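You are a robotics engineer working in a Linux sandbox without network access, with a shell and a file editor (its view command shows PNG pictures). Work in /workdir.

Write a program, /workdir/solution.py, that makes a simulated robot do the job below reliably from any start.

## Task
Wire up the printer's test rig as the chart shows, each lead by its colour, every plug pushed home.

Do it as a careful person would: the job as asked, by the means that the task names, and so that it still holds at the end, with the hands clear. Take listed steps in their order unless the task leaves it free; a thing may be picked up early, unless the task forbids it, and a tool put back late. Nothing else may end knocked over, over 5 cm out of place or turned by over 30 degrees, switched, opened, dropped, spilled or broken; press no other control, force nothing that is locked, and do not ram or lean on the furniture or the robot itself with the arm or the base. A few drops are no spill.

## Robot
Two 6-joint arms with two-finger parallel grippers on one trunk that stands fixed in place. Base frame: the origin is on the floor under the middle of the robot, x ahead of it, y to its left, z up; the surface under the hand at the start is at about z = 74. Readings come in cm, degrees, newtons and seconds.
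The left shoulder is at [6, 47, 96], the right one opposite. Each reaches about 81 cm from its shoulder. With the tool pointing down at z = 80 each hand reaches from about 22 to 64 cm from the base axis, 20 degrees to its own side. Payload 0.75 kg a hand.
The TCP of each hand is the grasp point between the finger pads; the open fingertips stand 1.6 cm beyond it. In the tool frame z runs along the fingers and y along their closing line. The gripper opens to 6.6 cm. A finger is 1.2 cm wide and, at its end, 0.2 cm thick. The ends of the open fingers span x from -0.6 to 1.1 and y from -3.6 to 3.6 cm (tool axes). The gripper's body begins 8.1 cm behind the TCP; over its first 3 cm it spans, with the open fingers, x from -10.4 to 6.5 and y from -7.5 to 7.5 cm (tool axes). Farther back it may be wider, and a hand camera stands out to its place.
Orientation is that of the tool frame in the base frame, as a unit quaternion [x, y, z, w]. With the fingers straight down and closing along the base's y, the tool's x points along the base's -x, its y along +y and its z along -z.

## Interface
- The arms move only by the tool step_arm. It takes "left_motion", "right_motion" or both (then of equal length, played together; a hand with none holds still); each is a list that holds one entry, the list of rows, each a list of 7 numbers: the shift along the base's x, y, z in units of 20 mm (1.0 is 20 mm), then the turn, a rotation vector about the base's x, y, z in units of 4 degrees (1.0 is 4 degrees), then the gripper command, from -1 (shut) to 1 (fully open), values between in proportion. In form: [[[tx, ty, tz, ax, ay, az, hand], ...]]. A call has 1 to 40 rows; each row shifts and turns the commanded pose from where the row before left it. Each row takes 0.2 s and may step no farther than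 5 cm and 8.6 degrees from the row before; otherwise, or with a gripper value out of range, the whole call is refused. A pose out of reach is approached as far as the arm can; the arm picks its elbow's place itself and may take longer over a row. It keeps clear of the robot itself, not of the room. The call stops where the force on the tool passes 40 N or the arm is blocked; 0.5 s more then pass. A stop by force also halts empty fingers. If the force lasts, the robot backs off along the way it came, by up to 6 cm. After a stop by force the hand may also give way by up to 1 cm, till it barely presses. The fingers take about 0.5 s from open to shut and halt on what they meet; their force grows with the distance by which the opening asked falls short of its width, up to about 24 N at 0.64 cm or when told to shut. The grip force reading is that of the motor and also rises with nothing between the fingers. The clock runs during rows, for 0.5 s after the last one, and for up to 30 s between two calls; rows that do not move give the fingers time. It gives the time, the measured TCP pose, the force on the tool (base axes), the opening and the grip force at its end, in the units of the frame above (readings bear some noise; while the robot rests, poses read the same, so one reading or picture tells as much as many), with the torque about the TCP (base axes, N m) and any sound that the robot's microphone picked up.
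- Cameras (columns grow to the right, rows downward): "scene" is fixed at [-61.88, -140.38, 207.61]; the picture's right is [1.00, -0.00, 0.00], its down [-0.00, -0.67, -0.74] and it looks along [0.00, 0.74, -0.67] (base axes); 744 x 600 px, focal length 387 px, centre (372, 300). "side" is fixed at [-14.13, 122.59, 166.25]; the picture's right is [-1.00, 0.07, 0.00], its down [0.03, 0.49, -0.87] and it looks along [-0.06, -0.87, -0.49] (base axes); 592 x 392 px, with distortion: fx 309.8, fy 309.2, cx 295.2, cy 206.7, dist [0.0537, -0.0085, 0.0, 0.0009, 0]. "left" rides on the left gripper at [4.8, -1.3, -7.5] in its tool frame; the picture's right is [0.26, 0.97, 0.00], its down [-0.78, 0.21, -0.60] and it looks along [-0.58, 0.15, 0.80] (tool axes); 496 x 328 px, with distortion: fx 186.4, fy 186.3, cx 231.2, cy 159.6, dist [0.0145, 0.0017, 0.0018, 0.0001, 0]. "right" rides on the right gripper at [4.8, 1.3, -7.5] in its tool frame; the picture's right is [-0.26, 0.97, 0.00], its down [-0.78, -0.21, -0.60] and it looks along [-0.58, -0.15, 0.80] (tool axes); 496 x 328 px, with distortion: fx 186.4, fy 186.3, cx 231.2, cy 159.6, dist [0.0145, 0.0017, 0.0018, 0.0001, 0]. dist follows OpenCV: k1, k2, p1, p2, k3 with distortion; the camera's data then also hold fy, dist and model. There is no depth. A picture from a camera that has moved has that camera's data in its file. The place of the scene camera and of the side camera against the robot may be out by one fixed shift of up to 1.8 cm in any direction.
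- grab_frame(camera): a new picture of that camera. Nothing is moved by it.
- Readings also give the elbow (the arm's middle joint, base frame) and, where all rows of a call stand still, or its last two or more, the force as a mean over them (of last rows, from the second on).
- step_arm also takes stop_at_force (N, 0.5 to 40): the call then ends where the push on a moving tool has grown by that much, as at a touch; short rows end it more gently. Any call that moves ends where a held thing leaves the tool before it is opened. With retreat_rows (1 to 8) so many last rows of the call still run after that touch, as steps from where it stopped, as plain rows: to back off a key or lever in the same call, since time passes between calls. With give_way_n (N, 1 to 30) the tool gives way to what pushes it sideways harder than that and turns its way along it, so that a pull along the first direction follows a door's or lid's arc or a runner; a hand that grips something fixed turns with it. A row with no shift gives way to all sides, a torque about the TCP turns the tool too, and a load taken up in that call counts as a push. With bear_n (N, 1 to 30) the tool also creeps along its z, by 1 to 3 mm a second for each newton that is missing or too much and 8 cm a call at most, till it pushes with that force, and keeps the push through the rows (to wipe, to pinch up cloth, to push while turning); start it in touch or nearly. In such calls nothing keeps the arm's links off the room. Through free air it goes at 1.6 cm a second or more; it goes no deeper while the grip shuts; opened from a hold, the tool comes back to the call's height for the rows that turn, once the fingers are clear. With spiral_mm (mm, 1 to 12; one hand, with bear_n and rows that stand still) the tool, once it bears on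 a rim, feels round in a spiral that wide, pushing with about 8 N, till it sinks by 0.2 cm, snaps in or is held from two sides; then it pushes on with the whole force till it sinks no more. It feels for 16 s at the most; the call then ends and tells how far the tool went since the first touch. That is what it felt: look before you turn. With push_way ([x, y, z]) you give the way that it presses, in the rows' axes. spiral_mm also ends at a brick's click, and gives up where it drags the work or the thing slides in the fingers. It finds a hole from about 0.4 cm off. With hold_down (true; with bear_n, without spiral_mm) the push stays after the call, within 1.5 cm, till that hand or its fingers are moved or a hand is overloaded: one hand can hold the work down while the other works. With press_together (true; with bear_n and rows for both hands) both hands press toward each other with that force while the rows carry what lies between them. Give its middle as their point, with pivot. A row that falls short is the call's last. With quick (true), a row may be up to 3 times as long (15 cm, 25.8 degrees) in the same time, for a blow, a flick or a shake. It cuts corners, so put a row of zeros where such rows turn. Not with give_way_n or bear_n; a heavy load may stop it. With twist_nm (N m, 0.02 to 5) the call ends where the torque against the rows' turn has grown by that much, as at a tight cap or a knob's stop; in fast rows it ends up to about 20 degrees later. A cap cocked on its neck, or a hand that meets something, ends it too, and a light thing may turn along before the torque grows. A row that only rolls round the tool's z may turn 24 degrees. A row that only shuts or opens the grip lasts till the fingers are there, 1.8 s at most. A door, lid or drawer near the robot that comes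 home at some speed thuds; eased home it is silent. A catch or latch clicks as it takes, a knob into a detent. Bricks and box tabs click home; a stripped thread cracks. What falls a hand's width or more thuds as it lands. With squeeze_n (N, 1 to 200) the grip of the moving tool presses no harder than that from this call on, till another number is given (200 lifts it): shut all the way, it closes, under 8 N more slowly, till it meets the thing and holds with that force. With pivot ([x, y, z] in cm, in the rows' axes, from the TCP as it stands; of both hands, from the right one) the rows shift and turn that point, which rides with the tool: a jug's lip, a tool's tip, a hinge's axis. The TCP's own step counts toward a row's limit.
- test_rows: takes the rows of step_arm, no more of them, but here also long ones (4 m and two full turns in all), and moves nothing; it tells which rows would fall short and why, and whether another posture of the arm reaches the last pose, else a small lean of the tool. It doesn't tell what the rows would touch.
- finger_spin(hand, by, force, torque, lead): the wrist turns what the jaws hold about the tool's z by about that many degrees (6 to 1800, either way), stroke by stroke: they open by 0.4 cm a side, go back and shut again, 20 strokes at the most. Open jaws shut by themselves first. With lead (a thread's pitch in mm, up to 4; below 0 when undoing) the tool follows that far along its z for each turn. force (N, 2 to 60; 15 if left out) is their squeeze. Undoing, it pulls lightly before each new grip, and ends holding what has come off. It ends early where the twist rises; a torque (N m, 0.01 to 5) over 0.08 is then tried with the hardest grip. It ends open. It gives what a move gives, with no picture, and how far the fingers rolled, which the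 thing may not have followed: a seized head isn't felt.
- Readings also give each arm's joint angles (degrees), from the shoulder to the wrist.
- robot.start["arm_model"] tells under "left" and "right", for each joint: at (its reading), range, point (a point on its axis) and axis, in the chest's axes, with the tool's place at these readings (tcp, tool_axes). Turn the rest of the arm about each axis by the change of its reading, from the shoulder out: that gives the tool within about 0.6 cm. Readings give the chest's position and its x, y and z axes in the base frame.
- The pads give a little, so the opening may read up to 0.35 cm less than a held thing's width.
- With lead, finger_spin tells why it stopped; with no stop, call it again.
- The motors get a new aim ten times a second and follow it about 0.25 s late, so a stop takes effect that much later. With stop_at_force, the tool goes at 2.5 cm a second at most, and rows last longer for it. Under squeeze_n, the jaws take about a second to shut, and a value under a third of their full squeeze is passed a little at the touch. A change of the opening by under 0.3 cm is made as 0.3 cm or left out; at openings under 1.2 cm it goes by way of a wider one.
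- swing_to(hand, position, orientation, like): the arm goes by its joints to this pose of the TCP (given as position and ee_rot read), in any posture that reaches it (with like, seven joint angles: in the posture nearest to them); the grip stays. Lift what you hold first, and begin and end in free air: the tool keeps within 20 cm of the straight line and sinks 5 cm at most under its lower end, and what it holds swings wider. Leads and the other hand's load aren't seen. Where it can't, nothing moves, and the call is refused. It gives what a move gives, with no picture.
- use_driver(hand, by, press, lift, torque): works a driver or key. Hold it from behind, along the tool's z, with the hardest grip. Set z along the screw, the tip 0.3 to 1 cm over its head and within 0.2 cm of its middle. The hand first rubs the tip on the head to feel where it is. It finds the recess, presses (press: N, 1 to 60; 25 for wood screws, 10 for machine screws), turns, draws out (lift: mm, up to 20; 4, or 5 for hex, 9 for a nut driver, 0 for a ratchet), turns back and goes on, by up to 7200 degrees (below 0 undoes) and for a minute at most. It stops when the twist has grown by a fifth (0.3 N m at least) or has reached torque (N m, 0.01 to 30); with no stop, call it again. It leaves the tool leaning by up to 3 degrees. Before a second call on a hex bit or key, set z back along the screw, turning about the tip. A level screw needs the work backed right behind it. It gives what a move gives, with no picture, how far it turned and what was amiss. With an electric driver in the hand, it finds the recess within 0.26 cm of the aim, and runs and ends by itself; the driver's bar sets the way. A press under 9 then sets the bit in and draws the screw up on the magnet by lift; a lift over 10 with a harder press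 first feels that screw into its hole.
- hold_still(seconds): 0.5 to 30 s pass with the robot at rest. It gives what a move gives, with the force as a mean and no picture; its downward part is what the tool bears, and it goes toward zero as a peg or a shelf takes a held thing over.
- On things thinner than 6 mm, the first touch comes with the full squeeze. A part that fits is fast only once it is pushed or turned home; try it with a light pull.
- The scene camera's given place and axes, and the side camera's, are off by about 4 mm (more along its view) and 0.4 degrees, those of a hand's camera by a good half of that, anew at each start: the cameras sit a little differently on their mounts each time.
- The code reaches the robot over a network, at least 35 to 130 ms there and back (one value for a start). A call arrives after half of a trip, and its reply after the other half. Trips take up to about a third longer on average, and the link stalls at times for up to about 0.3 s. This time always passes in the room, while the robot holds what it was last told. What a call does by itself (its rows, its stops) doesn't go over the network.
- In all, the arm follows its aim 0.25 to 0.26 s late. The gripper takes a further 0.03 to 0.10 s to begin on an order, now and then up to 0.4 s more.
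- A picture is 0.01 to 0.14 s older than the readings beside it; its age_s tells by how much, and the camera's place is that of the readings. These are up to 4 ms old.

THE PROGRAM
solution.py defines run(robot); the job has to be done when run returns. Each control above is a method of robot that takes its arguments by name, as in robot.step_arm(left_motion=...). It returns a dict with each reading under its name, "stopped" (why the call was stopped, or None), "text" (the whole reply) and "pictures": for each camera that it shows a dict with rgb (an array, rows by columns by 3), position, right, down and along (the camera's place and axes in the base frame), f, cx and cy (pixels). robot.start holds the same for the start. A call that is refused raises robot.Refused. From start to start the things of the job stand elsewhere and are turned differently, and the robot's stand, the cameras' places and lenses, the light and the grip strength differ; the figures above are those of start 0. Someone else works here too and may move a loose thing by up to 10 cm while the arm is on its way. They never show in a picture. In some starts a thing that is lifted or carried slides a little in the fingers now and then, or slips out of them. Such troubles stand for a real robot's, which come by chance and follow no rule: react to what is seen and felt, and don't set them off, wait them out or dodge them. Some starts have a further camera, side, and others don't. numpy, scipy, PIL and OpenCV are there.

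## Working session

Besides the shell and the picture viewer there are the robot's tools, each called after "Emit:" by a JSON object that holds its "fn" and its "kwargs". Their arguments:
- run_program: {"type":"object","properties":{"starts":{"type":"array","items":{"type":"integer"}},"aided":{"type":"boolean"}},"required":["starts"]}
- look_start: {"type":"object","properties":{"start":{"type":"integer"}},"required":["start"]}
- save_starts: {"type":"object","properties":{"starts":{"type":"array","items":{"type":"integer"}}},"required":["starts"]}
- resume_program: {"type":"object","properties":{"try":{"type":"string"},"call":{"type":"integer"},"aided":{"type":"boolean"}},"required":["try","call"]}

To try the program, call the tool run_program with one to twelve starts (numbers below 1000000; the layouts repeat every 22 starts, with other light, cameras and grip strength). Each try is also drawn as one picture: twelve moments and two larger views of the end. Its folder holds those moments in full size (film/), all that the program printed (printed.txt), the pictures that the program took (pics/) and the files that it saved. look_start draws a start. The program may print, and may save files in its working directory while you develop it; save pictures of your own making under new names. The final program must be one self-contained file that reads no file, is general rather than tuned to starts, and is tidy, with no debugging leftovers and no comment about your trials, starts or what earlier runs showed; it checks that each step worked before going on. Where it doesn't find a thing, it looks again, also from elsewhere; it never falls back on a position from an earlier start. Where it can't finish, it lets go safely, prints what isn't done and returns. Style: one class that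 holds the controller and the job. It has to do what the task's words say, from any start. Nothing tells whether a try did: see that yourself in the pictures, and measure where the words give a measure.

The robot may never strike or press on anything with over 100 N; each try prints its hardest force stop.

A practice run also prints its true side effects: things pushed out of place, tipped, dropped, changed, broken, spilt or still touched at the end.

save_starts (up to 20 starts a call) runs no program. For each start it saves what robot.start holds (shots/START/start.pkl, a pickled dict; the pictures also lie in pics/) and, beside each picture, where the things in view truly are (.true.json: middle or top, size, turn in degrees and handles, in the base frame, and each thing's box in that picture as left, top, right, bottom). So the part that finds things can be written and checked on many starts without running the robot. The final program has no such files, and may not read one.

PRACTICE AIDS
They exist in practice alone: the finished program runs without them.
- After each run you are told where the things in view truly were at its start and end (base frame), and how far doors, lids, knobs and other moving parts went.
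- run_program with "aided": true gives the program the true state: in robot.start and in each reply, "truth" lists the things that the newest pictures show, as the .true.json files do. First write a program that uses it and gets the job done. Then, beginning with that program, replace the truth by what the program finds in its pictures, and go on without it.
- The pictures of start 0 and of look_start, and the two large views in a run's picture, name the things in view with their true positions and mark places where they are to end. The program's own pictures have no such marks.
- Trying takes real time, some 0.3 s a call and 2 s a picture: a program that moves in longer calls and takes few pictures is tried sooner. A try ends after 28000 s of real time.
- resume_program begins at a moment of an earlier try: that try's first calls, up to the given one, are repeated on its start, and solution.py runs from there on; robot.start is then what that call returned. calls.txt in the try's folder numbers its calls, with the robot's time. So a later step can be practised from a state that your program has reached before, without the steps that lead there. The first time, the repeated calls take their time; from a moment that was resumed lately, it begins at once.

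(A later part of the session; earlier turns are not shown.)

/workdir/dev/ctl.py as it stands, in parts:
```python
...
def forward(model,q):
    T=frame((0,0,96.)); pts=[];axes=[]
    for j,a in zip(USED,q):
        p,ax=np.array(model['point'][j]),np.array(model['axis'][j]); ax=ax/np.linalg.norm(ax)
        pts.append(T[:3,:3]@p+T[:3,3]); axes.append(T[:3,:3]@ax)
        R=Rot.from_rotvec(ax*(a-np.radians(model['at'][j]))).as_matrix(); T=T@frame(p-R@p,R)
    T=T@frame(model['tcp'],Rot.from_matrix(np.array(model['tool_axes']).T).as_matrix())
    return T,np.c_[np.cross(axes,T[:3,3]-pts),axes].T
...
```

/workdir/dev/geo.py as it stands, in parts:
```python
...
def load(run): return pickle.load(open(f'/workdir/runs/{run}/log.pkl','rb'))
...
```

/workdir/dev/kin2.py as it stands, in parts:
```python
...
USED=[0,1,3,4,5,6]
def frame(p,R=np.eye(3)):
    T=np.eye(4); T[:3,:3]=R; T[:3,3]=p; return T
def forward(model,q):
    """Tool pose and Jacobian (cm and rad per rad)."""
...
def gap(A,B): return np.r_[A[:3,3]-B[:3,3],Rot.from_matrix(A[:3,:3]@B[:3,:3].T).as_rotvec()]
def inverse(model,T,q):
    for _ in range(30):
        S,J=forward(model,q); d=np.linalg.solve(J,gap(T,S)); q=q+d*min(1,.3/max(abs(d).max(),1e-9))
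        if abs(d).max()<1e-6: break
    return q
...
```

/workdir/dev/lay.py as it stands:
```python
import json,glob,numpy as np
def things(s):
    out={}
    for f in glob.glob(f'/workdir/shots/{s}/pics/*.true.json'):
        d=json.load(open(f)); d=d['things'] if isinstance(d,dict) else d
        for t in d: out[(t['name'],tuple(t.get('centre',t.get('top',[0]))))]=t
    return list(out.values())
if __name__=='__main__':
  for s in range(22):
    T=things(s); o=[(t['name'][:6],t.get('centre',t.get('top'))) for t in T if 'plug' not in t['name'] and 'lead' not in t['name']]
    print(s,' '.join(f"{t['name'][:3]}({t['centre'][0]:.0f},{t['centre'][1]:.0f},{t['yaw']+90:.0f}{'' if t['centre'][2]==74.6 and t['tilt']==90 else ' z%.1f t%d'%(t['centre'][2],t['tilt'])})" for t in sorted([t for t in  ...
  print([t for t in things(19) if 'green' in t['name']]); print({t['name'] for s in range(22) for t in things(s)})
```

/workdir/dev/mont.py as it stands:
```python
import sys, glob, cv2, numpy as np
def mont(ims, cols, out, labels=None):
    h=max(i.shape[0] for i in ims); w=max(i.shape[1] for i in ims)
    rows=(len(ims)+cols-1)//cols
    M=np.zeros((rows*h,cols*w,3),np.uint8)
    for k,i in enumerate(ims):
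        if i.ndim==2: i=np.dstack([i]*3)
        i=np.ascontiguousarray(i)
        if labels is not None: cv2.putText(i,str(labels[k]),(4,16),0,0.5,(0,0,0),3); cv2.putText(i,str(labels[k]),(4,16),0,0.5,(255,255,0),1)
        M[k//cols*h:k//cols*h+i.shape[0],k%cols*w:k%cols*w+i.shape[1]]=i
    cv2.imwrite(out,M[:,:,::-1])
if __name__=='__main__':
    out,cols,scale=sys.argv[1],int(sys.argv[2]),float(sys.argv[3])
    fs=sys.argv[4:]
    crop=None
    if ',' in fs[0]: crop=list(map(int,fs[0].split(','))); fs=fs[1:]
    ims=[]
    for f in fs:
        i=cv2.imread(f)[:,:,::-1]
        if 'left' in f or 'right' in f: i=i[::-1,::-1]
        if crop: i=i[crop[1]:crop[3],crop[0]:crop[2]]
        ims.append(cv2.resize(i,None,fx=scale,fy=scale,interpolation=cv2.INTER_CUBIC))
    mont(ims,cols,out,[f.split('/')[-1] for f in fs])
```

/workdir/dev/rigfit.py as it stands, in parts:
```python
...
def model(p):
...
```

View /workdir/v/a.png

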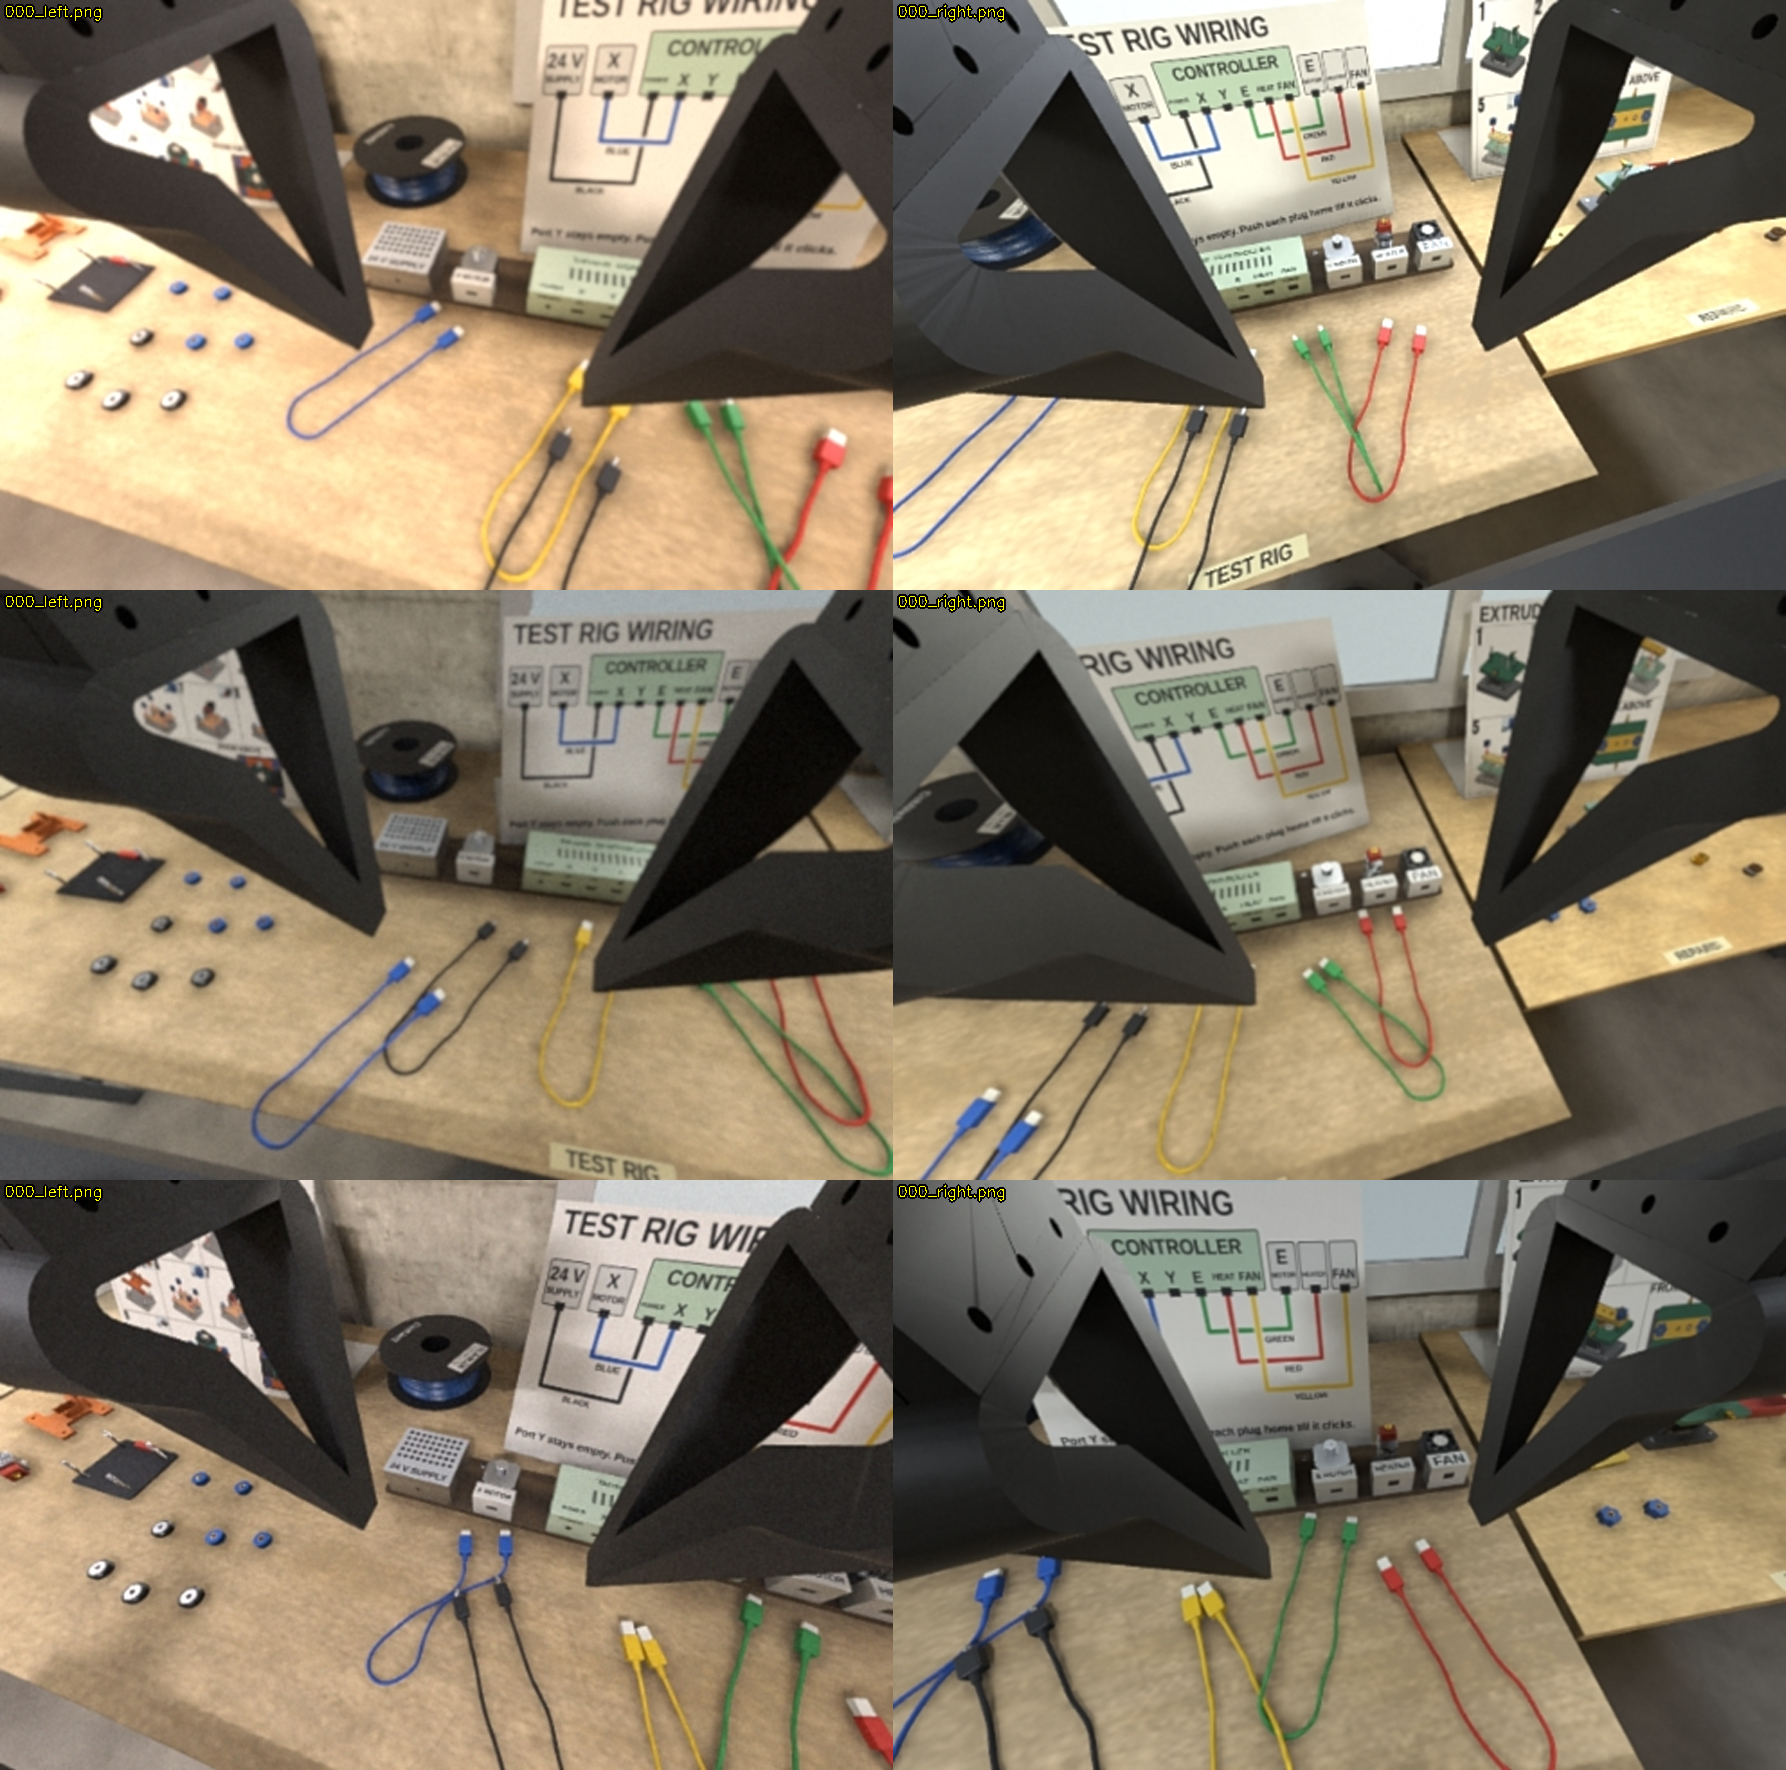

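```bash
cd /workdir/dev && cat rough.py; cat > reach.py <<'E'
from kin2 import *
from lay import things
am=pickle.load(open('/workdir/shots/5/start.pkl','rb'))['arm_model']
def tool_rot(yaw=0.0, pitch=0.0, roll=0.0): return Rot.from_euler('ZXY', [yaw, roll, -pitch], degrees=True).as_matrix() @ np.diag([-1.,1,-1])
def ik(h,T):
    m=am[h]; q=np.radians(m['at'])[USED]; S=forward(m,q)[0]; d=gap(T,S)
    for t in np.linspace(0,1,6)[1:]: q=inverse(m,frame(S[:3,3]+d[:3]*t,Rot.from_rotvec(d[3:]*t).as_matrix()@S[:3,:3]),q)
    return np.degrees(q) if abs(gap(T,forward(m,q)[0])).max()<.01 else np.full(6,np.nan)
for x in (51,46):
  print('x',x)
  for y in (-38,-33,-28,-23,-18,-10,-5,0,3,6):
    print(y,' | '.join('%2d: q2 %3.0f q4 %4.0f q5 %3.0f'%(p,*ik('right',frame((x,y,78.7),tool_rot(0,p)))[[1,3,4]]) for p in (10,20,25,30,35,40)))
E
python3 reach.py
```

```text
from geo import *
from scipy.optimize import least_squares
from mont import mont
np.set_printoptions(precision=2,suppress=True,linewidth=150)
L=load('004_start16')
names='sup xm pow x y e heat fan em ht fn'.split()
obs={4:dict(xm=(88,269),pow=(180,249),x=(209,242),y=(238,236),e=(265,230),heat=(291,223),fan=(316,217),em=(368,210),ht=(416,196),fn=(462,186)),
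5:dict(pow=(112,277),x=(162,265),y=(210,253),e=(254,242),heat=(295,232),fan=(333,223),em=(411,209),ht=(482,187)),
7:dict(em=(115,276),ht=(215,251),fn=(302,230)),
25:dict(sup=(198,216),xm=(270,234),pow=(344,253),x=(371,259),y=(398,266),e=(429,274),heat=(463,282)),
28:dict(xm=(47,185),pow=(139,207),x=(173,216),y=(208,225),e=(245,235),heat=(285,244),fan=(326,254),em=(420,278)),
30:dict(sup=(188,209),xm=(296,234),pow=(413,263),x=(460,274))}
def TT(x,i):
    e=x[33:39] if i<23 else x[39:45]
    T=campose(L[i]['pic']).copy(); T[:3,:3]=Rot.from_rotvec(e[:3],degrees=True).as_matrix()@T[:3,:3]; T[:3,3]+=e[3:]; return T
def f(x):
    P=x[:33].reshape(-1,3); r=[]
    for i,o in obs.items():
        r+=list((proj(L[i]['pic'],TT(x,i),P[[names.index(n) for n in o]])-unflip(list(o.values()))).ravel())
    return np.r_[r,x[33:36]/3,x[36:39]/.5,x[39:42]/3,x[42:45]/.5]
x0=np.r_[np.c_[np.full(11,55),np.linspace(28,-28,11),np.full(11,77)].ravel(),np.zeros(12)]
s=least_squares(f,x0); print(s.x[:33].reshape(-1,3),s.x[33:],np.std(s.fun))
X=s.x[:33:3].mean(); ims=[]
for i,y0 in ((30,36),(28,16),(5,16),(7,-8)):
    yy,zz=np.meshgrid(y0-np.arange(1400)/50,83-np.arange(500)/50)
    uv=proj(L[i]['pic'],TT(s.x,i),np.dstack([yy*0+X,yy,zz])).astype(np.float32)
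    im=cv2.remap(L[i]['pic']['rgb'],uv[...,0],uv[...,1],cv2.INTER_CUBIC)
    im=np.clip(im*1.4,0,255).astype(np.uint8)
    for k in range(28):
        cv2.putText(im,str(y0-k),(k*50,495),0,.45,(0,255,255),1)
        for j in range(10): cv2.circle(im,(k*50,j*50),1,(0,255,255),-1)
    for j in range(10): cv2.putText(im,str(83-j),(0,j*50),0,.45,(0,255,255),1)
    ims.append(im)
mont(ims,1,'/workdir/v/a.png')
for i in (4,25): print(np.linalg.inv(toolpose(L[i]['read'],L[i]['cam']))@campose(L[i]['pic']))
x 51
-38 10: q2  31 q4   -3 q5  38 | 20: q2  28 q4  -12 q5  23 | 25: q2  27 q4  -22 q5  16 | 30: q2  26 q4  -47 q5  10 | 35: q2  26 q4  -99 q5   9 | 40: q2  27 q4 -134 q5  14
-33 10: q2  33 q4   -5 q5  40 | 20: q2  29 q4  -16 q5  26 | 25: q2  29 q4  -27 q5  19 | 30: q2  28 q4  -48 q5  14 | 35: q2  28 q4  -82 q5  13 | 40: q2  28 q4 -112 q5  16
-28 10: q2  35 q4   -6 q5  43 | 20: q2  32 q4  -18 q5  29 | 25: q2  31 q4  -29 q5  24 | 30: q2  31 q4  -46 q5  19 | 35: q2  30 q4  -70 q5  17 | 40: q2  31 q4  -94 q5  19
-23 10: q2  39 q4   -7 q5  46 | 20: q2  36 q4  -19 q5  34 | 25: q2  34 q4  -29 q5  29 | 30: q2  34 q4  -43 q5  25 | 35: q2  34 q4  -61 q5  22 | 40: q2  34 q4  -80 q5  23
-18 10: q2  43 q4   -7 q5  51 | 20: q2  40 q4  -19 q5  39 | 25: q2  39 q4  -28 q5  34 | 30: q2  38 q4  -39 q5  30 | 35: q2  38 q4  -53 q5  28 | 40: q2  38 q4  -69 q5  27
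-10 10: q2  53 q4   -7 q5  62 | 20: q2  49 q4  -18 q5  50 | 25: q2  47 q4  -25 q5  45 | 30: q2  46 q4  -34 q5  40 | 35: q2  46 q4  -44 q5  38 | 40: q2  46 q4  -55 q5  36
-5 10: q2  64 q4   -7 q5  73 | 20: q2  57 q4  -17 q5  58 | 25: q2  55 q4  -24 q5  53 | 30: q2  54 q4  -31 q5  48 | 35: q2  53 q4  -39 q5  45 | 40: q2  52 q4  -49 q5  43
0 10: q2 nan q4  nan q5 nan | 20: q2  76 q4  -16 q5  78 | 25: q2  68 q4  -21 q5  66 | 30: q2  64 q4  -28 q5  59 | 35: q2  62 q4  -35 q5  55 | 40: q2  61 q4  -43 q5  51
3 10: q2 nan q4  nan q5 nan | 20: q2 nan q4  nan q5 nan | 25: q2 nan q4  nan q5 nan | 30: q2 nan q4  nan q5 nan | 35: q2  73 q4  -32 q5  65 | 40: q2  70 q4  -39 q5  59
6 10: q2 nan q4  nan q5 nan | 20: q2 nan q4  nan q5 nan | 25: q2 nan q4  nan q5 nan | 30: q2 nan q4  nan q5 nan | 35: q2 nan q4  nan q5 nan | 40: q2 nan q4  nan q5 nan
x 46
-38 10: q2  24 q4   -4 q5  32 | 20: q2  22 q4  -17 q5  18 | 25: q2  21 q4  -36 q5  11 | 30: q2  21 q4  -81 q5   8 | 35: q2  21 q4 -124 q5  12 | 40: q2  22 q4 -142 q5  19
-33 10: q2  26 q4   -6 q5  34 | 20: q2  24 q4  -22 q5  21 | 25: q2  23 q4  -39 q5  16 | 30: q2  23 q4  -69 q5  13 | 35: q2  23 q4 -101 q5  15 | 40: q2  24 q4 -122 q5  20
-28 10: q2  29 q4   -8 q5  37 | 20: q2  26 q4  -24 q5  25 | 25: q2  26 q4  -39 q5  20 | 30: q2  25 q4  -60 q5  18 | 35: q2  26 q4  -84 q5  19 | 40: q2  26 q4 -104 q5  22
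-23 10: q2  32 q4   -8 q5  41 | 20: q2  30 q4  -24 q5  30 | 25: q2  29 q4  -36 q5  26 | 30: q2  29 q4  -53 q5  23 | 35: q2  29 q4  -71 q5  23 | 40: q2  29 q4  -88 q5  25
-18 10: q2  37 q4   -9 q5  45 | 20: q2  34 q4  -23 q5  35 | 25: q2  33 q4  -34 q5  31 | 30: q2  33 q4  -47 q5  29 | 35: q2  33 q4  -61 q5  28 | 40: q2  33 q4  -76 q5  29
-10 10: q2  46 q4   -9 q5  55 | 20: q2  43 q4  -21 q5  45 | 25: q2  42 q4  -29 q5  41 | 30: q2  41 q4  -39 q5  38 | 35: q2  41 q4  -49 q5  37 | 40: q2  41 q4  -61 q5  36
-5 10: q2  53 q4   -8 q5  63 | 20: q2  50 q4  -20 q5  52 | 25: q2  48 q4  -27 q5  48 | 30: q2  48 q4  -35 q5  45 | 35: q2  47 q4  -44 q5  43 | 40: q2  47 q4  -53 q5  42
0 10: q2  66 q4   -8 q5  76 | 20: q2  59 q4  -18 q5  62 | 25: q2  57 q4  -24 q5  58 | 30: q2  56 q4  -31 q5  54 | 35: q2  55 q4  -39 q5  51 | 40: q2  55 q4  -47 q5  49
3 10: q2 nan q4  nan q5 nan | 20: q2  70 q4  -17 q5  73 | 25: q2  66 q4  -23 q5  66 | 30: q2  63 q4  -29 q5  61 | 35: q2  62 q4  -36 q5  57 | 40: q2  61 q4  -44 q5  55
6 10: q2 nan q4  nan q5 nan | 20: q2 nan q4  nan q5 nan | 25: q2 nan q4  nan q5 nan | 30: q2 nan q4  nan q5 nan | 35: q2  73 q4  -33 q5  68 | 40: q2  70 q4  -40 q5  63
```

```bash
mkdir -p /workdir/src && cd /workdir/src && cat > a_head.py <<'E'
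"""Wire up the printer's test rig: every lead into the two sockets that the chart gives it.

Lengths are in cm and angles in radians unless a name says degrees. Poses are 4 x 4 matrices.
The rig frame has its origin on the bench under the middle of the controller's front, with x
into the rig, y to the left and z up. A plug's frame sits in the middle of its body, with x
toward its metal tip. A twist is a shift and a rotation vector, both in the parent's axes.
"""
from itertools import product
from types import SimpleNamespace

import cv2
import numpy as np
from scipy.spatial.transform import Rotation

DEG = np.pi / 180
SIDES = {'left': 1, 'right': -1}

# The rig: place along its front and shape of each socket, and the boxes on its plank.
SOCKETS = {
    '24 V SUPPLY': (28.0, 'round'), 'X MOTOR': (18.0, 'flat'), 'POWER': (8.5, 'round'),
    'X': (5.1, 'flat'), 'Y': (1.7, 'flat'), 'E': (-1.7, 'flat'), 'HEAT': (-5.1, 'tall'),
    'FAN PORT': (-8.5, 'tall'), 'E MOTOR': (-16.0, 'flat'), 'HEATER': (-23.0, 'tall'),
    'FAN': (-30.0, 'tall')}
CHART = {
    'black': ('24 V SUPPLY', 'POWER'), 'blue': ('X MOTOR', 'X'), 'green': ('E', 'E MOTOR'),
    'red': ('HEAT', 'HEATER'), 'yellow': ('FAN PORT', 'FAN')}
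HOLES = {'round': (0.66, 0.66), 'flat': (1.38, 0.62), 'tall': (1.35, 0.97)}
BOXES = [(0.0, 21.87, 5.86, 6.0), (28.0, 8.92, 5.84, 6.0)] + [
    (y, 4.9, 5.24, 2.2) for y in (18.0, -16.0, -23.0, -30.0)]  # middle, width, top, depth
PLANK_TOP, PLANK_END, SOCKET_HEIGHT = 1.31, 33.5, 3.42
SEARCH_ORIGIN = np.array([50.0, 0.0, 74.0])  # middle of the area searched for the rig

# The arms: joints that exist, their stiffness (N m / rad) and their dead band from friction.
JOINTS = [0, 1, 3, 4, 5, 6]
STIFFNESS = np.array([58.0, 300.0, 260.0, 52.0, 118.0, 20.0])
DEAD_BAND = np.array([0.2, 0.68, 0.5, 0.15, 0.15, 0.2]) * DEG

# One finger as convex parts in the tool frame, with y counted outward from its pad.
FINGER = [
    [(0.4, 0.0, 2.0), (-0.55, 0.0, 2.0), (0.4, 0.2, 2.0), (-0.55, 0.2, 2.0), (1.66, 0.6, -3.76),
     (1.68, 2.3, -3.6), (-2.7, 0.74, -5.3), (-2.7, 2.6, -5.3), (1.6, 0.8, -5.8)],
    [(x, y, z) for x, z in ((1.7, -3.7), (2.2, -4.2), (2.42, -4.8), (2.25, -5.5), (1.6, -5.8))
     for y in (0.65, 2.85)],
    [(x, y, z) for x, z in ((1.6, -5.7), (1.6, -7.6), (-2.6, -5.7), (-2.0, -8.0))
     for y in (0.78, 2.7)]]
E
cat > b_geo.py <<'E'


# ---------------------------------------------------------------- poses and arm kinematics

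def pose(position, rotation=np.eye(3)):
    result = np.eye(4)
    result[:3, :3], result[:3, 3] = rotation, position
    return result


def turn(axes, *angles):
    return Rotation.from_euler(axes, angles if len(angles) > 1 else angles[0]).as_matrix()


def moved(start, twist):
    """The pose shifted by twist[:3] and turned about its own origin by twist[3:]."""
    twist = np.r_[twist, 0.0, 0.0, 0.0]
    return pose(start[:3, 3] + twist[:3], cv2.Rodrigues(twist[3:6])[0] @ start[:3, :3])


def twist_to(goal, start):
    spin = Rotation.from_matrix(goal[:3, :3] @ start[:3, :3].T).as_rotvec()
    return np.r_[goal[:3, 3] - start[:3, 3], spin]


def inverse(frame):
    return pose(-frame[:3, 3] @ frame[:3, :3], frame[:3, :3].T)


def apply(frame, points):
    return np.asarray(points, float) @ frame[:3, :3].T + frame[:3, 3]


def hand_pose(position, pitch, yaw=0.0):
    """Fingers down, then tipped forward by pitch, closing across the direction yaw."""
    return pose(position, turn('ZY', yaw, np.pi - pitch))


def forward(model, angles):
    """Tool pose in the chest's frame and its Jacobian."""
    frame, points, axes = np.eye(4), [], []
    for joint, angle in zip(JOINTS, angles):
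        point, axis = np.array(model['point'][joint]), np.array(model['axis'][joint])
        points.append(apply(frame, point))
        axes.append(frame[:3, :3] @ axis)
        spin = cv2.Rodrigues(axis * (angle - model['at'][joint] * DEG))[0]
        frame = frame @ pose(point - spin @ point, spin)
    frame = frame @ pose(model['tcp'], np.transpose(model['tool_axes']))
    return frame, np.c_[np.cross(axes, frame[:3, 3] - points), axes].T


def solve_joints(model, goal, angles):
    """Joint angles for a tool pose, found from the given ones, and whether they reach it."""
    for _ in range(40):
        tool, jacobian = forward(model, angles)
        step = np.linalg.lstsq(jacobian, twist_to(goal, tool), rcond=None)[0]
        size = np.abs(step).max()
        if size < 1e-5:
            return angles, True
        angles = angles + step * min(1.0, 0.25 / size)
    return angles, False


# ---------------------------------------------------------------- cameras and edge fitting

def project(picture, points):
    """Pixels of points that are given in the camera's frame."""
    depth = np.maximum(points[..., 2], 0.3)
    x, y = points[..., 0] / depth, points[..., 1] / depth
    k1, k2, p1, p2, k3 = picture.get('dist', np.zeros(5))
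    r = np.minimum(x * x + y * y, 4.0)
    gain = 1 + r * (k1 + r * (k2 + r * k3))
    u = x * gain + 2 * p1 * x * y + p2 * (r + 2 * x * x)
    v = y * gain + 2 * p2 * x * y + p1 * (r + 2 * y * y)
    return np.stack([picture['f'] * u + picture['cx'],
                     picture.get('fy', picture['f']) * v + picture['cy']], -1)


def sample(image, pixels, outside=None):
    pixels = pixels.astype(np.float32)
    border = cv2.BORDER_REPLICATE if outside is None else cv2.BORDER_CONSTANT
    return cv2.remap(image, pixels[..., 0], pixels[..., 1], cv2.INTER_LINEAR,
                     borderMode=border, borderValue=outside or 0)


def fingers(gap, count=len(FINGER)):
    return [(np.array(part) + (0, gap / 2, 0)) * (1, side, 1)
            for side in (1, -1) for part in FINGER[:count]]


def cover(picture, to_camera, parts, grow=0):
    """Mask of the pixels that convex parts cover."""
    mask = np.zeros(picture['rgb'].shape[:2], np.uint8)
    for part in parts:
        pixels = np.rint(project(picture, apply(to_camera, part))).astype(np.int32)
        cv2.fillConvexPoly(mask, cv2.convexHull(pixels), 1)
    return cv2.dilate(mask, cv2.getStructuringElement(cv2.MORPH_ELLIPSE, (2 * grow + 1,) * 2))


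def in_sight(hidden, pixels):
    size = np.array(hidden.shape[::-1])
    column, row = np.clip(np.rint(pixels), 0, size - 1).astype(int).T
    return ((pixels > 4) & (pixels < size - 5)).all(-1) & (hidden[row, column].T == 0)


def outline(picture, to_camera, parts, step=2.0):
    """Points on the silhouette of convex parts, their pixels and the outward normals there."""
    rings = []
    for part in parts:
        pixels = project(picture, apply(to_camera, part))
        order = cv2.convexHull(pixels.astype(np.float32), returnPoints=False)[:, 0]
        order = np.r_[order, order[0]]
        along = np.diff(pixels[order], axis=0)
        length = np.hypot(*along.T) + 1e-9
        rings.append((part[order], pixels[order[:-1]], along[:, ::-1] * (1, -1) / length[:, None],
                      np.r_[0, np.cumsum(length)]))
    found = []
    for ring in rings:
        corners, _, normals, arc = ring
        at = np.arange(step / 2, arc[-1], step)
        points = np.stack([np.interp(at, arc, column) for column in corners.T], 1)
        pixels = project(picture, apply(to_camera, points))
        keep = np.ones(len(at), bool)
        for other in rings:
            if other is not ring:
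                keep &= ((pixels[:, None] - other[1]) * other[2]).sum(2).max(1) > 1.0
        found.append((points[keep], pixels[keep], normals[np.searchsorted(arc, at) - 1][keep]))
    return [np.concatenate(column) for column in zip(*found)]


def nearest_steps(image, pixels, normals, reach):
    """How far along each normal the image steps up, and how clear that step is (0 to 1)."""
    places = np.arange(-reach - 1.5, reach + 1.6, 0.5)
    values = sample(image, pixels[:, None] + normals[:, None] * places[:, None])
    rise = values[:, 4:] - values[:, :-4]
    share = (rise / (values[:, 4:] + values[:, :-4] + 20))[:, 1:-1]
    places = places[3:-3]
    peak = (rise[:, 1:-1] >= rise[:, 2:]) & (rise[:, 1:-1] > rise[:, :-2])
    score = peak * share * np.exp(-0.5 * (places / reach) ** 2)
    best, rows = score.argmax(1), np.arange(len(pixels))
    before, middle, after = (rise[rows, best + k] for k in range(3))
    fine = 0.25 * (after - before) / np.maximum(2 * middle - before - after, 1e-3)
    return places[best] + np.clip(fine, -0.3, 0.3), np.clip((score.max(1) - 0.02) / 0.08, 0, 1)


def slopes(picture, place, twist, points):
    """Change of the points' pixels with each of the twist's six parts."""
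    pixels = project(picture, apply(place(twist), points))
    return np.stack([project(picture, apply(place(twist + step), points)) - pixels
                     for step in np.eye(6) * 1e-3], -1) * 1e3


def fit_edges(picture, image, place, edges, spread, reaches, twist=np.zeros(6)):
    """Fit a model's edges to the steps of an image.

    place(twist) is the model's pose in the camera's frame, spread the twist's covariance and
    edges(pose) gives points, pixels, normals toward the bright side and weights. A seventh
    unknown takes up the glare that shifts all edges toward their dark side.
    """
    prior = np.zeros((7, 7))
    prior[:6, :6], prior[6, 6] = np.linalg.inv(spread), 0.3 ** -2
    state = np.r_[twist, 0.0]
    for reach in reaches:
        points, pixels, normals, weights = edges(place(state[:6]))
        if len(points) < 8:
            return SimpleNamespace(twist=twist, share=0.0, count=0)
        found, clear = nearest_steps(image, pixels, normals, reach)
        jacobian = np.einsum('nk,nkj->nj', normals, slopes(picture, place, state[:6], points))
        jacobian = np.c_[jacobian, np.ones(len(points))]
        step = np.zeros(7)
        for _ in range(6):
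            trust = 4 * weights * clear / (1 + ((found - jacobian @ step) * 4 / reach) ** 2)
            seen = jacobian.T @ (jacobian * trust[:, None])
            step = np.linalg.solve(seen + prior, jacobian.T @ (trust * found) - prior @ state)
        state = state + step
    good = (np.abs(found - jacobian @ step) < 0.8) & (clear > 0.25)
    return SimpleNamespace(twist=state[:6], spread=np.linalg.inv(seen + prior)[:6, :6],
                           share=np.average(good, weights=weights), count=good.sum())
E
cat > c_rig.py <<'E'


# ---------------------------------------------------------------- the rig in a picture

def rig_edge_table():
    """Rows of point, direction, bright side, weight, and from which side and how far it shows."""
    rows = []

    def line(start, end, count, bright, weight, side=0, margin=0):
        start, span = np.array(start, float), np.subtract(end, start)
        for part in (np.arange(count) + 0.5) / count:
            rows.append([*(start + span * part), *span, *bright, weight, side, margin])

    line((-0.04, -33, 0), (-0.04, 33, 0), 66, (0, 0, -1), 0.5)
    for side in (1, -1):
        line((0, side * PLANK_END, 0.2), (0, side * PLANK_END, 1), 2, (0, side, 0), 0.7, -side)
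    for y, width, top, depth in BOXES:
        for z, weight in ((PLANK_TOP, 1.0), (top, 0.4)):
            line((0, y - width / 2 + 0.3, z), (0, y + width / 2 - 0.3, z), round(width * 1.3),
                 (0, 0, 1), weight)
        for side in (1, -1):
            edge = y + side * width / 2
            line((0, edge, 1.4), (0, edge, 3.4), 4, (0, -side, 0), 1.0, -side)
            line((0.3, edge, PLANK_TOP), (depth, edge, PLANK_TOP), 4, (0, 0, 1), 0.7, side, 2)
    for y, shape in SOCKETS.values():
        middle, half = np.array([0, y, SOCKET_HEIGHT]), np.r_[0, HOLES[shape]] / 2
        for angle in np.arange(0, 360, 45 if shape == 'round' else 90) * DEG:
            out = np.array([0, np.cos(angle), np.sin(angle)])
            along = np.cross((1, 0, 0), out) * half * 0.75
            line(middle + out * half - along, middle + out * half + along,
                 1 if shape == 'round' else 3, out, 1.0)
    return np.array(rows)


RIG_EDGES = rig_edge_table()
RIG_BLOCKS = np.array([[(0.05, y - width / 2 + 0.05, 0), (7, y + width / 2 - 0.05, top - 0.05)]
                       for y, width, top, _ in BOXES])


def rig_edges(picture, to_camera, hidden):
    """The rig's edges that the camera can see."""
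    eye = inverse(to_camera)[:3, 3]
    table = RIG_EDGES[RIG_EDGES[:, 10] * (eye[1] - RIG_EDGES[:, 1]) >= RIG_EDGES[:, 11]]
    local = apply(to_camera, table[:, :3])
    cuts = (RIG_BLOCKS - table[:, None, None, :3]) / (eye - table[:, :3] + 1e-9)[:, None, None]
    behind = (np.maximum(cuts.min(2).max(2), 0) < cuts.max(2).min(2)).any(1)
    table = table[(local[:, 2] > 2) & (np.linalg.norm(local, axis=1) < 48) & ~behind
                  & in_sight(hidden, project(picture, local))]
    pixels, along, bright = (project(picture, apply(to_camera, table[:, :3] + 0.01 * step))
                             for step in (0, table[:, 3:6], table[:, 6:9]))
    normals = (along - pixels)[:, ::-1] * (1, -1)
    normals *= (np.sign((normals * (bright - pixels)).sum(1)) / np.hypot(*normals.T))[:, None]
    return table[:, :3], pixels, normals, table[:, 9]


def rig_guesses(picture, grey, hidden, place, spread):
    """Twists under which the rig's edges roughly meet the picture's, best first."""
    reach, pad = 24, 26
    rise = np.stack(np.gradient(cv2.GaussianBlur(np.log(grey + 15), (0, 0), 1.5))[::-1], -1)
    rise *= ((hidden == 0) / (np.linalg.norm(rise, axis=2) + 0.03))[..., None]
    rise = np.pad(rise, ((pad, pad), (pad, pad), (0, 0))).astype(np.float32)
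    windows = np.lib.stride_tricks.sliding_window_view(rise, (2 * reach + 1,) * 2, (0, 1))
    trials = []
    for twist in np.random.default_rng(0).multivariate_normal(np.zeros(6), spread, 400):
        points, pixels, normals, weights = rig_edges(picture, place(twist), hidden)
        if len(points) >= 30:
            column, row = np.rint(pixels + pad - reach).astype(int).T
            score = np.tensordot((normals * weights[:, None]).astype(np.float32),
                                 windows[row, column, :, ::2, ::2], 2)
            shift = np.array(np.unravel_index(score.argmax(), score.shape))[::-1] * 2 - reach
            trials.append((score.max(), twist, points, pixels + shift))
    for _, twist, points, goal in sorted(trials, key=lambda trial: -trial[0])[:8]:
        for _ in range(3):
            jacobian = slopes(picture, place, twist, points).reshape(-1, 6)
            miss = (goal - project(picture, apply(place(twist), points))).ravel()
            twist = np.linalg.solve(jacobian.T @ jacobian + 50 * np.linalg.inv(spread),
                                    jacobian.T @ (miss + jacobian @ twist))
        yield twist
E
cat > /workdir/dev/lib.py <<'E'
import glob,pickle,time,sys,warnings,json
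for f in sorted(glob.glob('/workdir/src/[a-e]_*.py')): exec(compile(open(f).read(),f,'exec'))
from mont import mont
np.set_printoptions(precision=2,suppress=True,linewidth=190)
def load(run): return pickle.load(open(f'/workdir/runs/{run}/log.pkl','rb'))
def shot(s): return pickle.load(open(f'/workdir/shots/{s}/start.pkl','rb'))
def tp(r,h): return pose(r[h+'_position'],Rotation.from_quat(r[h+'_ee_rot']).as_matrix())
def NOM(h): s=SIDES[h]; return pose([4.77,-1.28*s,-7.53],turn('ZXZ',(-90-15*s)*DEG,36.6*DEG,np.pi))
def gray(pic): return cv2.GaussianBlur(pic['rgb'].astype(np.float32).mean(2),(0,0),.7)
def dots(pic,px,sc=2,col=(0,255,255),im=None):
    if im is None: im=cv2.resize(pic['rgb'],None,fx=sc,fy=sc,interpolation=cv2.INTER_CUBIC)
    for q in px: cv2.circle(im,np.int32((q+.5)*sc),1,col,-1)
    return im
E
cd /workdir/dev && cat > t_start.py <<'E'
from lib import *
for s in range(24):
    st=shot(s); out=[]
    for h in SIDES:
        t=time.time(); pic=st['pictures'][h]; T=moved(tp(st,h),-SEARCH_ORIGIN); X=NOM(h)
        hid=cover(pic,inverse(X),fingers(6.6),6); g=gray(pic); place=lambda tw:inverse(moved(T,tw)@X)
        S=np.diag(np.r_[4,7,.7,2.5*DEG,2.5*DEG,3*DEG]**2)
        fs=[fit_edges(pic,g,place,lambda F:rig_edges(pic,F,hid),S,(6,5,4,3,2,2),tw) for tw in rig_guesses(pic,g,hid,place,S)]
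        f=max(fs,key=lambda f:f.count*f.share); out.append(f"{(SEARCH_ORIGIN-f.twist[:3]).round(1)} {(f.twist[3:]/DEG).round(1)} {f.share:.2f} {f.count} ok{sum(x.count>.9*f.count for x in fs)} {time.time()-t:.1f}s")
    print(s,' | '.join(out))
E
python3 t_start.py
```

```text
0 [51.8  0.9 72.9] [ 0.2  1.8 -2.4] 0.89 111 ok6 0.6s | [52.3  1.4 73.2] [-0.   0.9 -1.1] 0.96 140 ok6 0.6s
1 [47.  -7.5 73. ] [-1.   3.   0.2] 0.98 117 ok8 0.6s | [47.7 -8.1 73.5] [0.4 2.5 0.4] 0.95 245 ok5 0.7s
2 [47.2  7.1 73.5] [ 2.6 -1.5 -0.5] 0.93 178 ok7 0.6s | [47.8  7.1 73.4] [0.6 2.5 1.5] 0.96 113 ok8 0.6s
3 [51.6  6.5 73.4] [ 3.8  0.5 -1. ] 0.76 108 ok7 0.6s | [51.9  6.3 73.4] [-0.3 -2.2  1.7] 0.97 128 ok8 0.7s
4 [53.   0.  74.1] [-0.8  0.9  1.7] 0.67 10 ok4 0.4s | [51.8  6.7 73.5] [-0.4  1.1  0.1] 0.99 135 ok5 0.6s
5 [51.7  1.8 73.5] [ 0.6 -1.4  1.3] 1.00 88 ok8 0.5s | [49.9  6.7 74.5] [-2.9  1.8 -3.7] 0.88 45 ok6 0.4s
6 [52.8  3.5 73.1] [-1.8  1.9 -2.5] 0.94 94 ok8 0.6s | [49.5  6.2 74.6] [-2.   4.1 -1.3] 0.86 74 ok1 0.5s
7 [49.2 16.  74.9] [3.  4.2 5.1] 0.57 59 ok1 0.4s | [52.3 11.6 73.5] [-2.1 -1.2  1.3] 0.99 129 ok2 0.6s
8 [51.9  1.8 73.2] [ 1.5  1.9 -1. ] 0.96 113 ok8 0.6s | [51.6  0.9 73.7] [ 0.4 -1.2  3.7] 0.97 141 ok6 0.6s
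9 [51.8  5.9 73.2] [ 0.6  1.  -3.1] 0.96 84 ok8 0.5s | [52.1  7.3 73.4] [-1.1  1.3 -2.1] 0.99 126 ok5 0.6s
10 [52.6 -0.5 73.6] [ 2.1 -0.8 -2.9] 0.95 69 ok3 0.5s | [50.3  3.6 75.1] [-2.1  4.  -0.6] 0.85 44 ok4 0.4s
11 [51.9  6.4 73.4] [-0.3  2.1  2.8] 0.94 102 ok8 0.6s | [52.3  5.9 73.2] [-0.7 -0.8  4.1] 0.96 130 ok7 0.6s
12 [47.3 -2.9 73.5] [-1.6  2.   2.3] 0.85 107 ok3 0.6s | [46.9 -3.  73.5] [-0.9  1.  -0.9] 0.89 201 ok6 0.6s
13 [53.2  1.1 73.8] [-0.4  0.4 -0.4] 1.00 44 ok8 0.5s | [52.6  1.5 73. ] [ 0.5  0.8 -1.4] 0.94 137 ok6 0.6s
14 [52. 10. 73.] [-1.7  2.   2. ] 0.47 47 ok7 0.5s | [52.1 11.5 73.6] [-1.2  1.4  2.4] 0.95 120 ok3 0.6s
15 [51.1  7.9 73.5] [ 3.4 -2.4  1. ] 0.88 81 ok5 0.5s | [51.7  6.5 73.6] [-3.1  0.1  5.3] 0.95 129 ok6 0.6s
16 [51.4 -0.  74. ] [ 0.1  0.4 -0.2] 0.23 7 ok2 0.4s | [52.3  1.7 73.3] [1.4 4.1 2.3] 0.98 138 ok8 0.6s
17 [52.8  2.6 73.4] [-0.9  1.2  0.4] 0.90 27 ok1 0.5s | [51.7  2.7 73.6] [-2.6  0.1 -3.8] 0.94 141 ok8 0.6s
18 [51.6  2.6 73.5] [2.  1.1 1.4] 0.82 101 ok8 0.6s | [49.7  7.6 74.6] [-1.8  5.  -1.3] 0.80 62 ok1 0.5s
19 [51.8  1.5 73.5] [ 1.4  2.3 -0.6] 0.94 123 ok7 0.6s | [49.5 -5.5 74.4] [1.6 4.4 0.2] 0.71 87 ok4 0.5s
20 [52.   1.7 73.8] [0.9 2.3 1.8] 0.95 124 ok5 0.6s | [52.2  2.  73.7] [0.8 1.1 2.1] 0.98 148 ok6 0.6s
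21 [51.7  2.  73.6] [ 1.   0.4 -2.4] 0.96 119 ok7 0.6s | [51.4  3.3 73.5] [-5.9  0.8  2. ] 0.96 127 ok6 0.6s
22 [52.2  1.5 73.1] [ 1.3  1.8 -1.8] 0.92 92 ok7 0.6s | [51.9  1.5 73.6] [ 0.2  0.4 -1.1] 0.96 134 ok7 0.6s
23 [46.1 -6.4 74.2] [0.8 4.  1. ] 0.68 95 ok8 0.6s | [47.  -8.5 73.9] [-1.3  3.  -0.4] 0.87 112 ok8 0.6s
```

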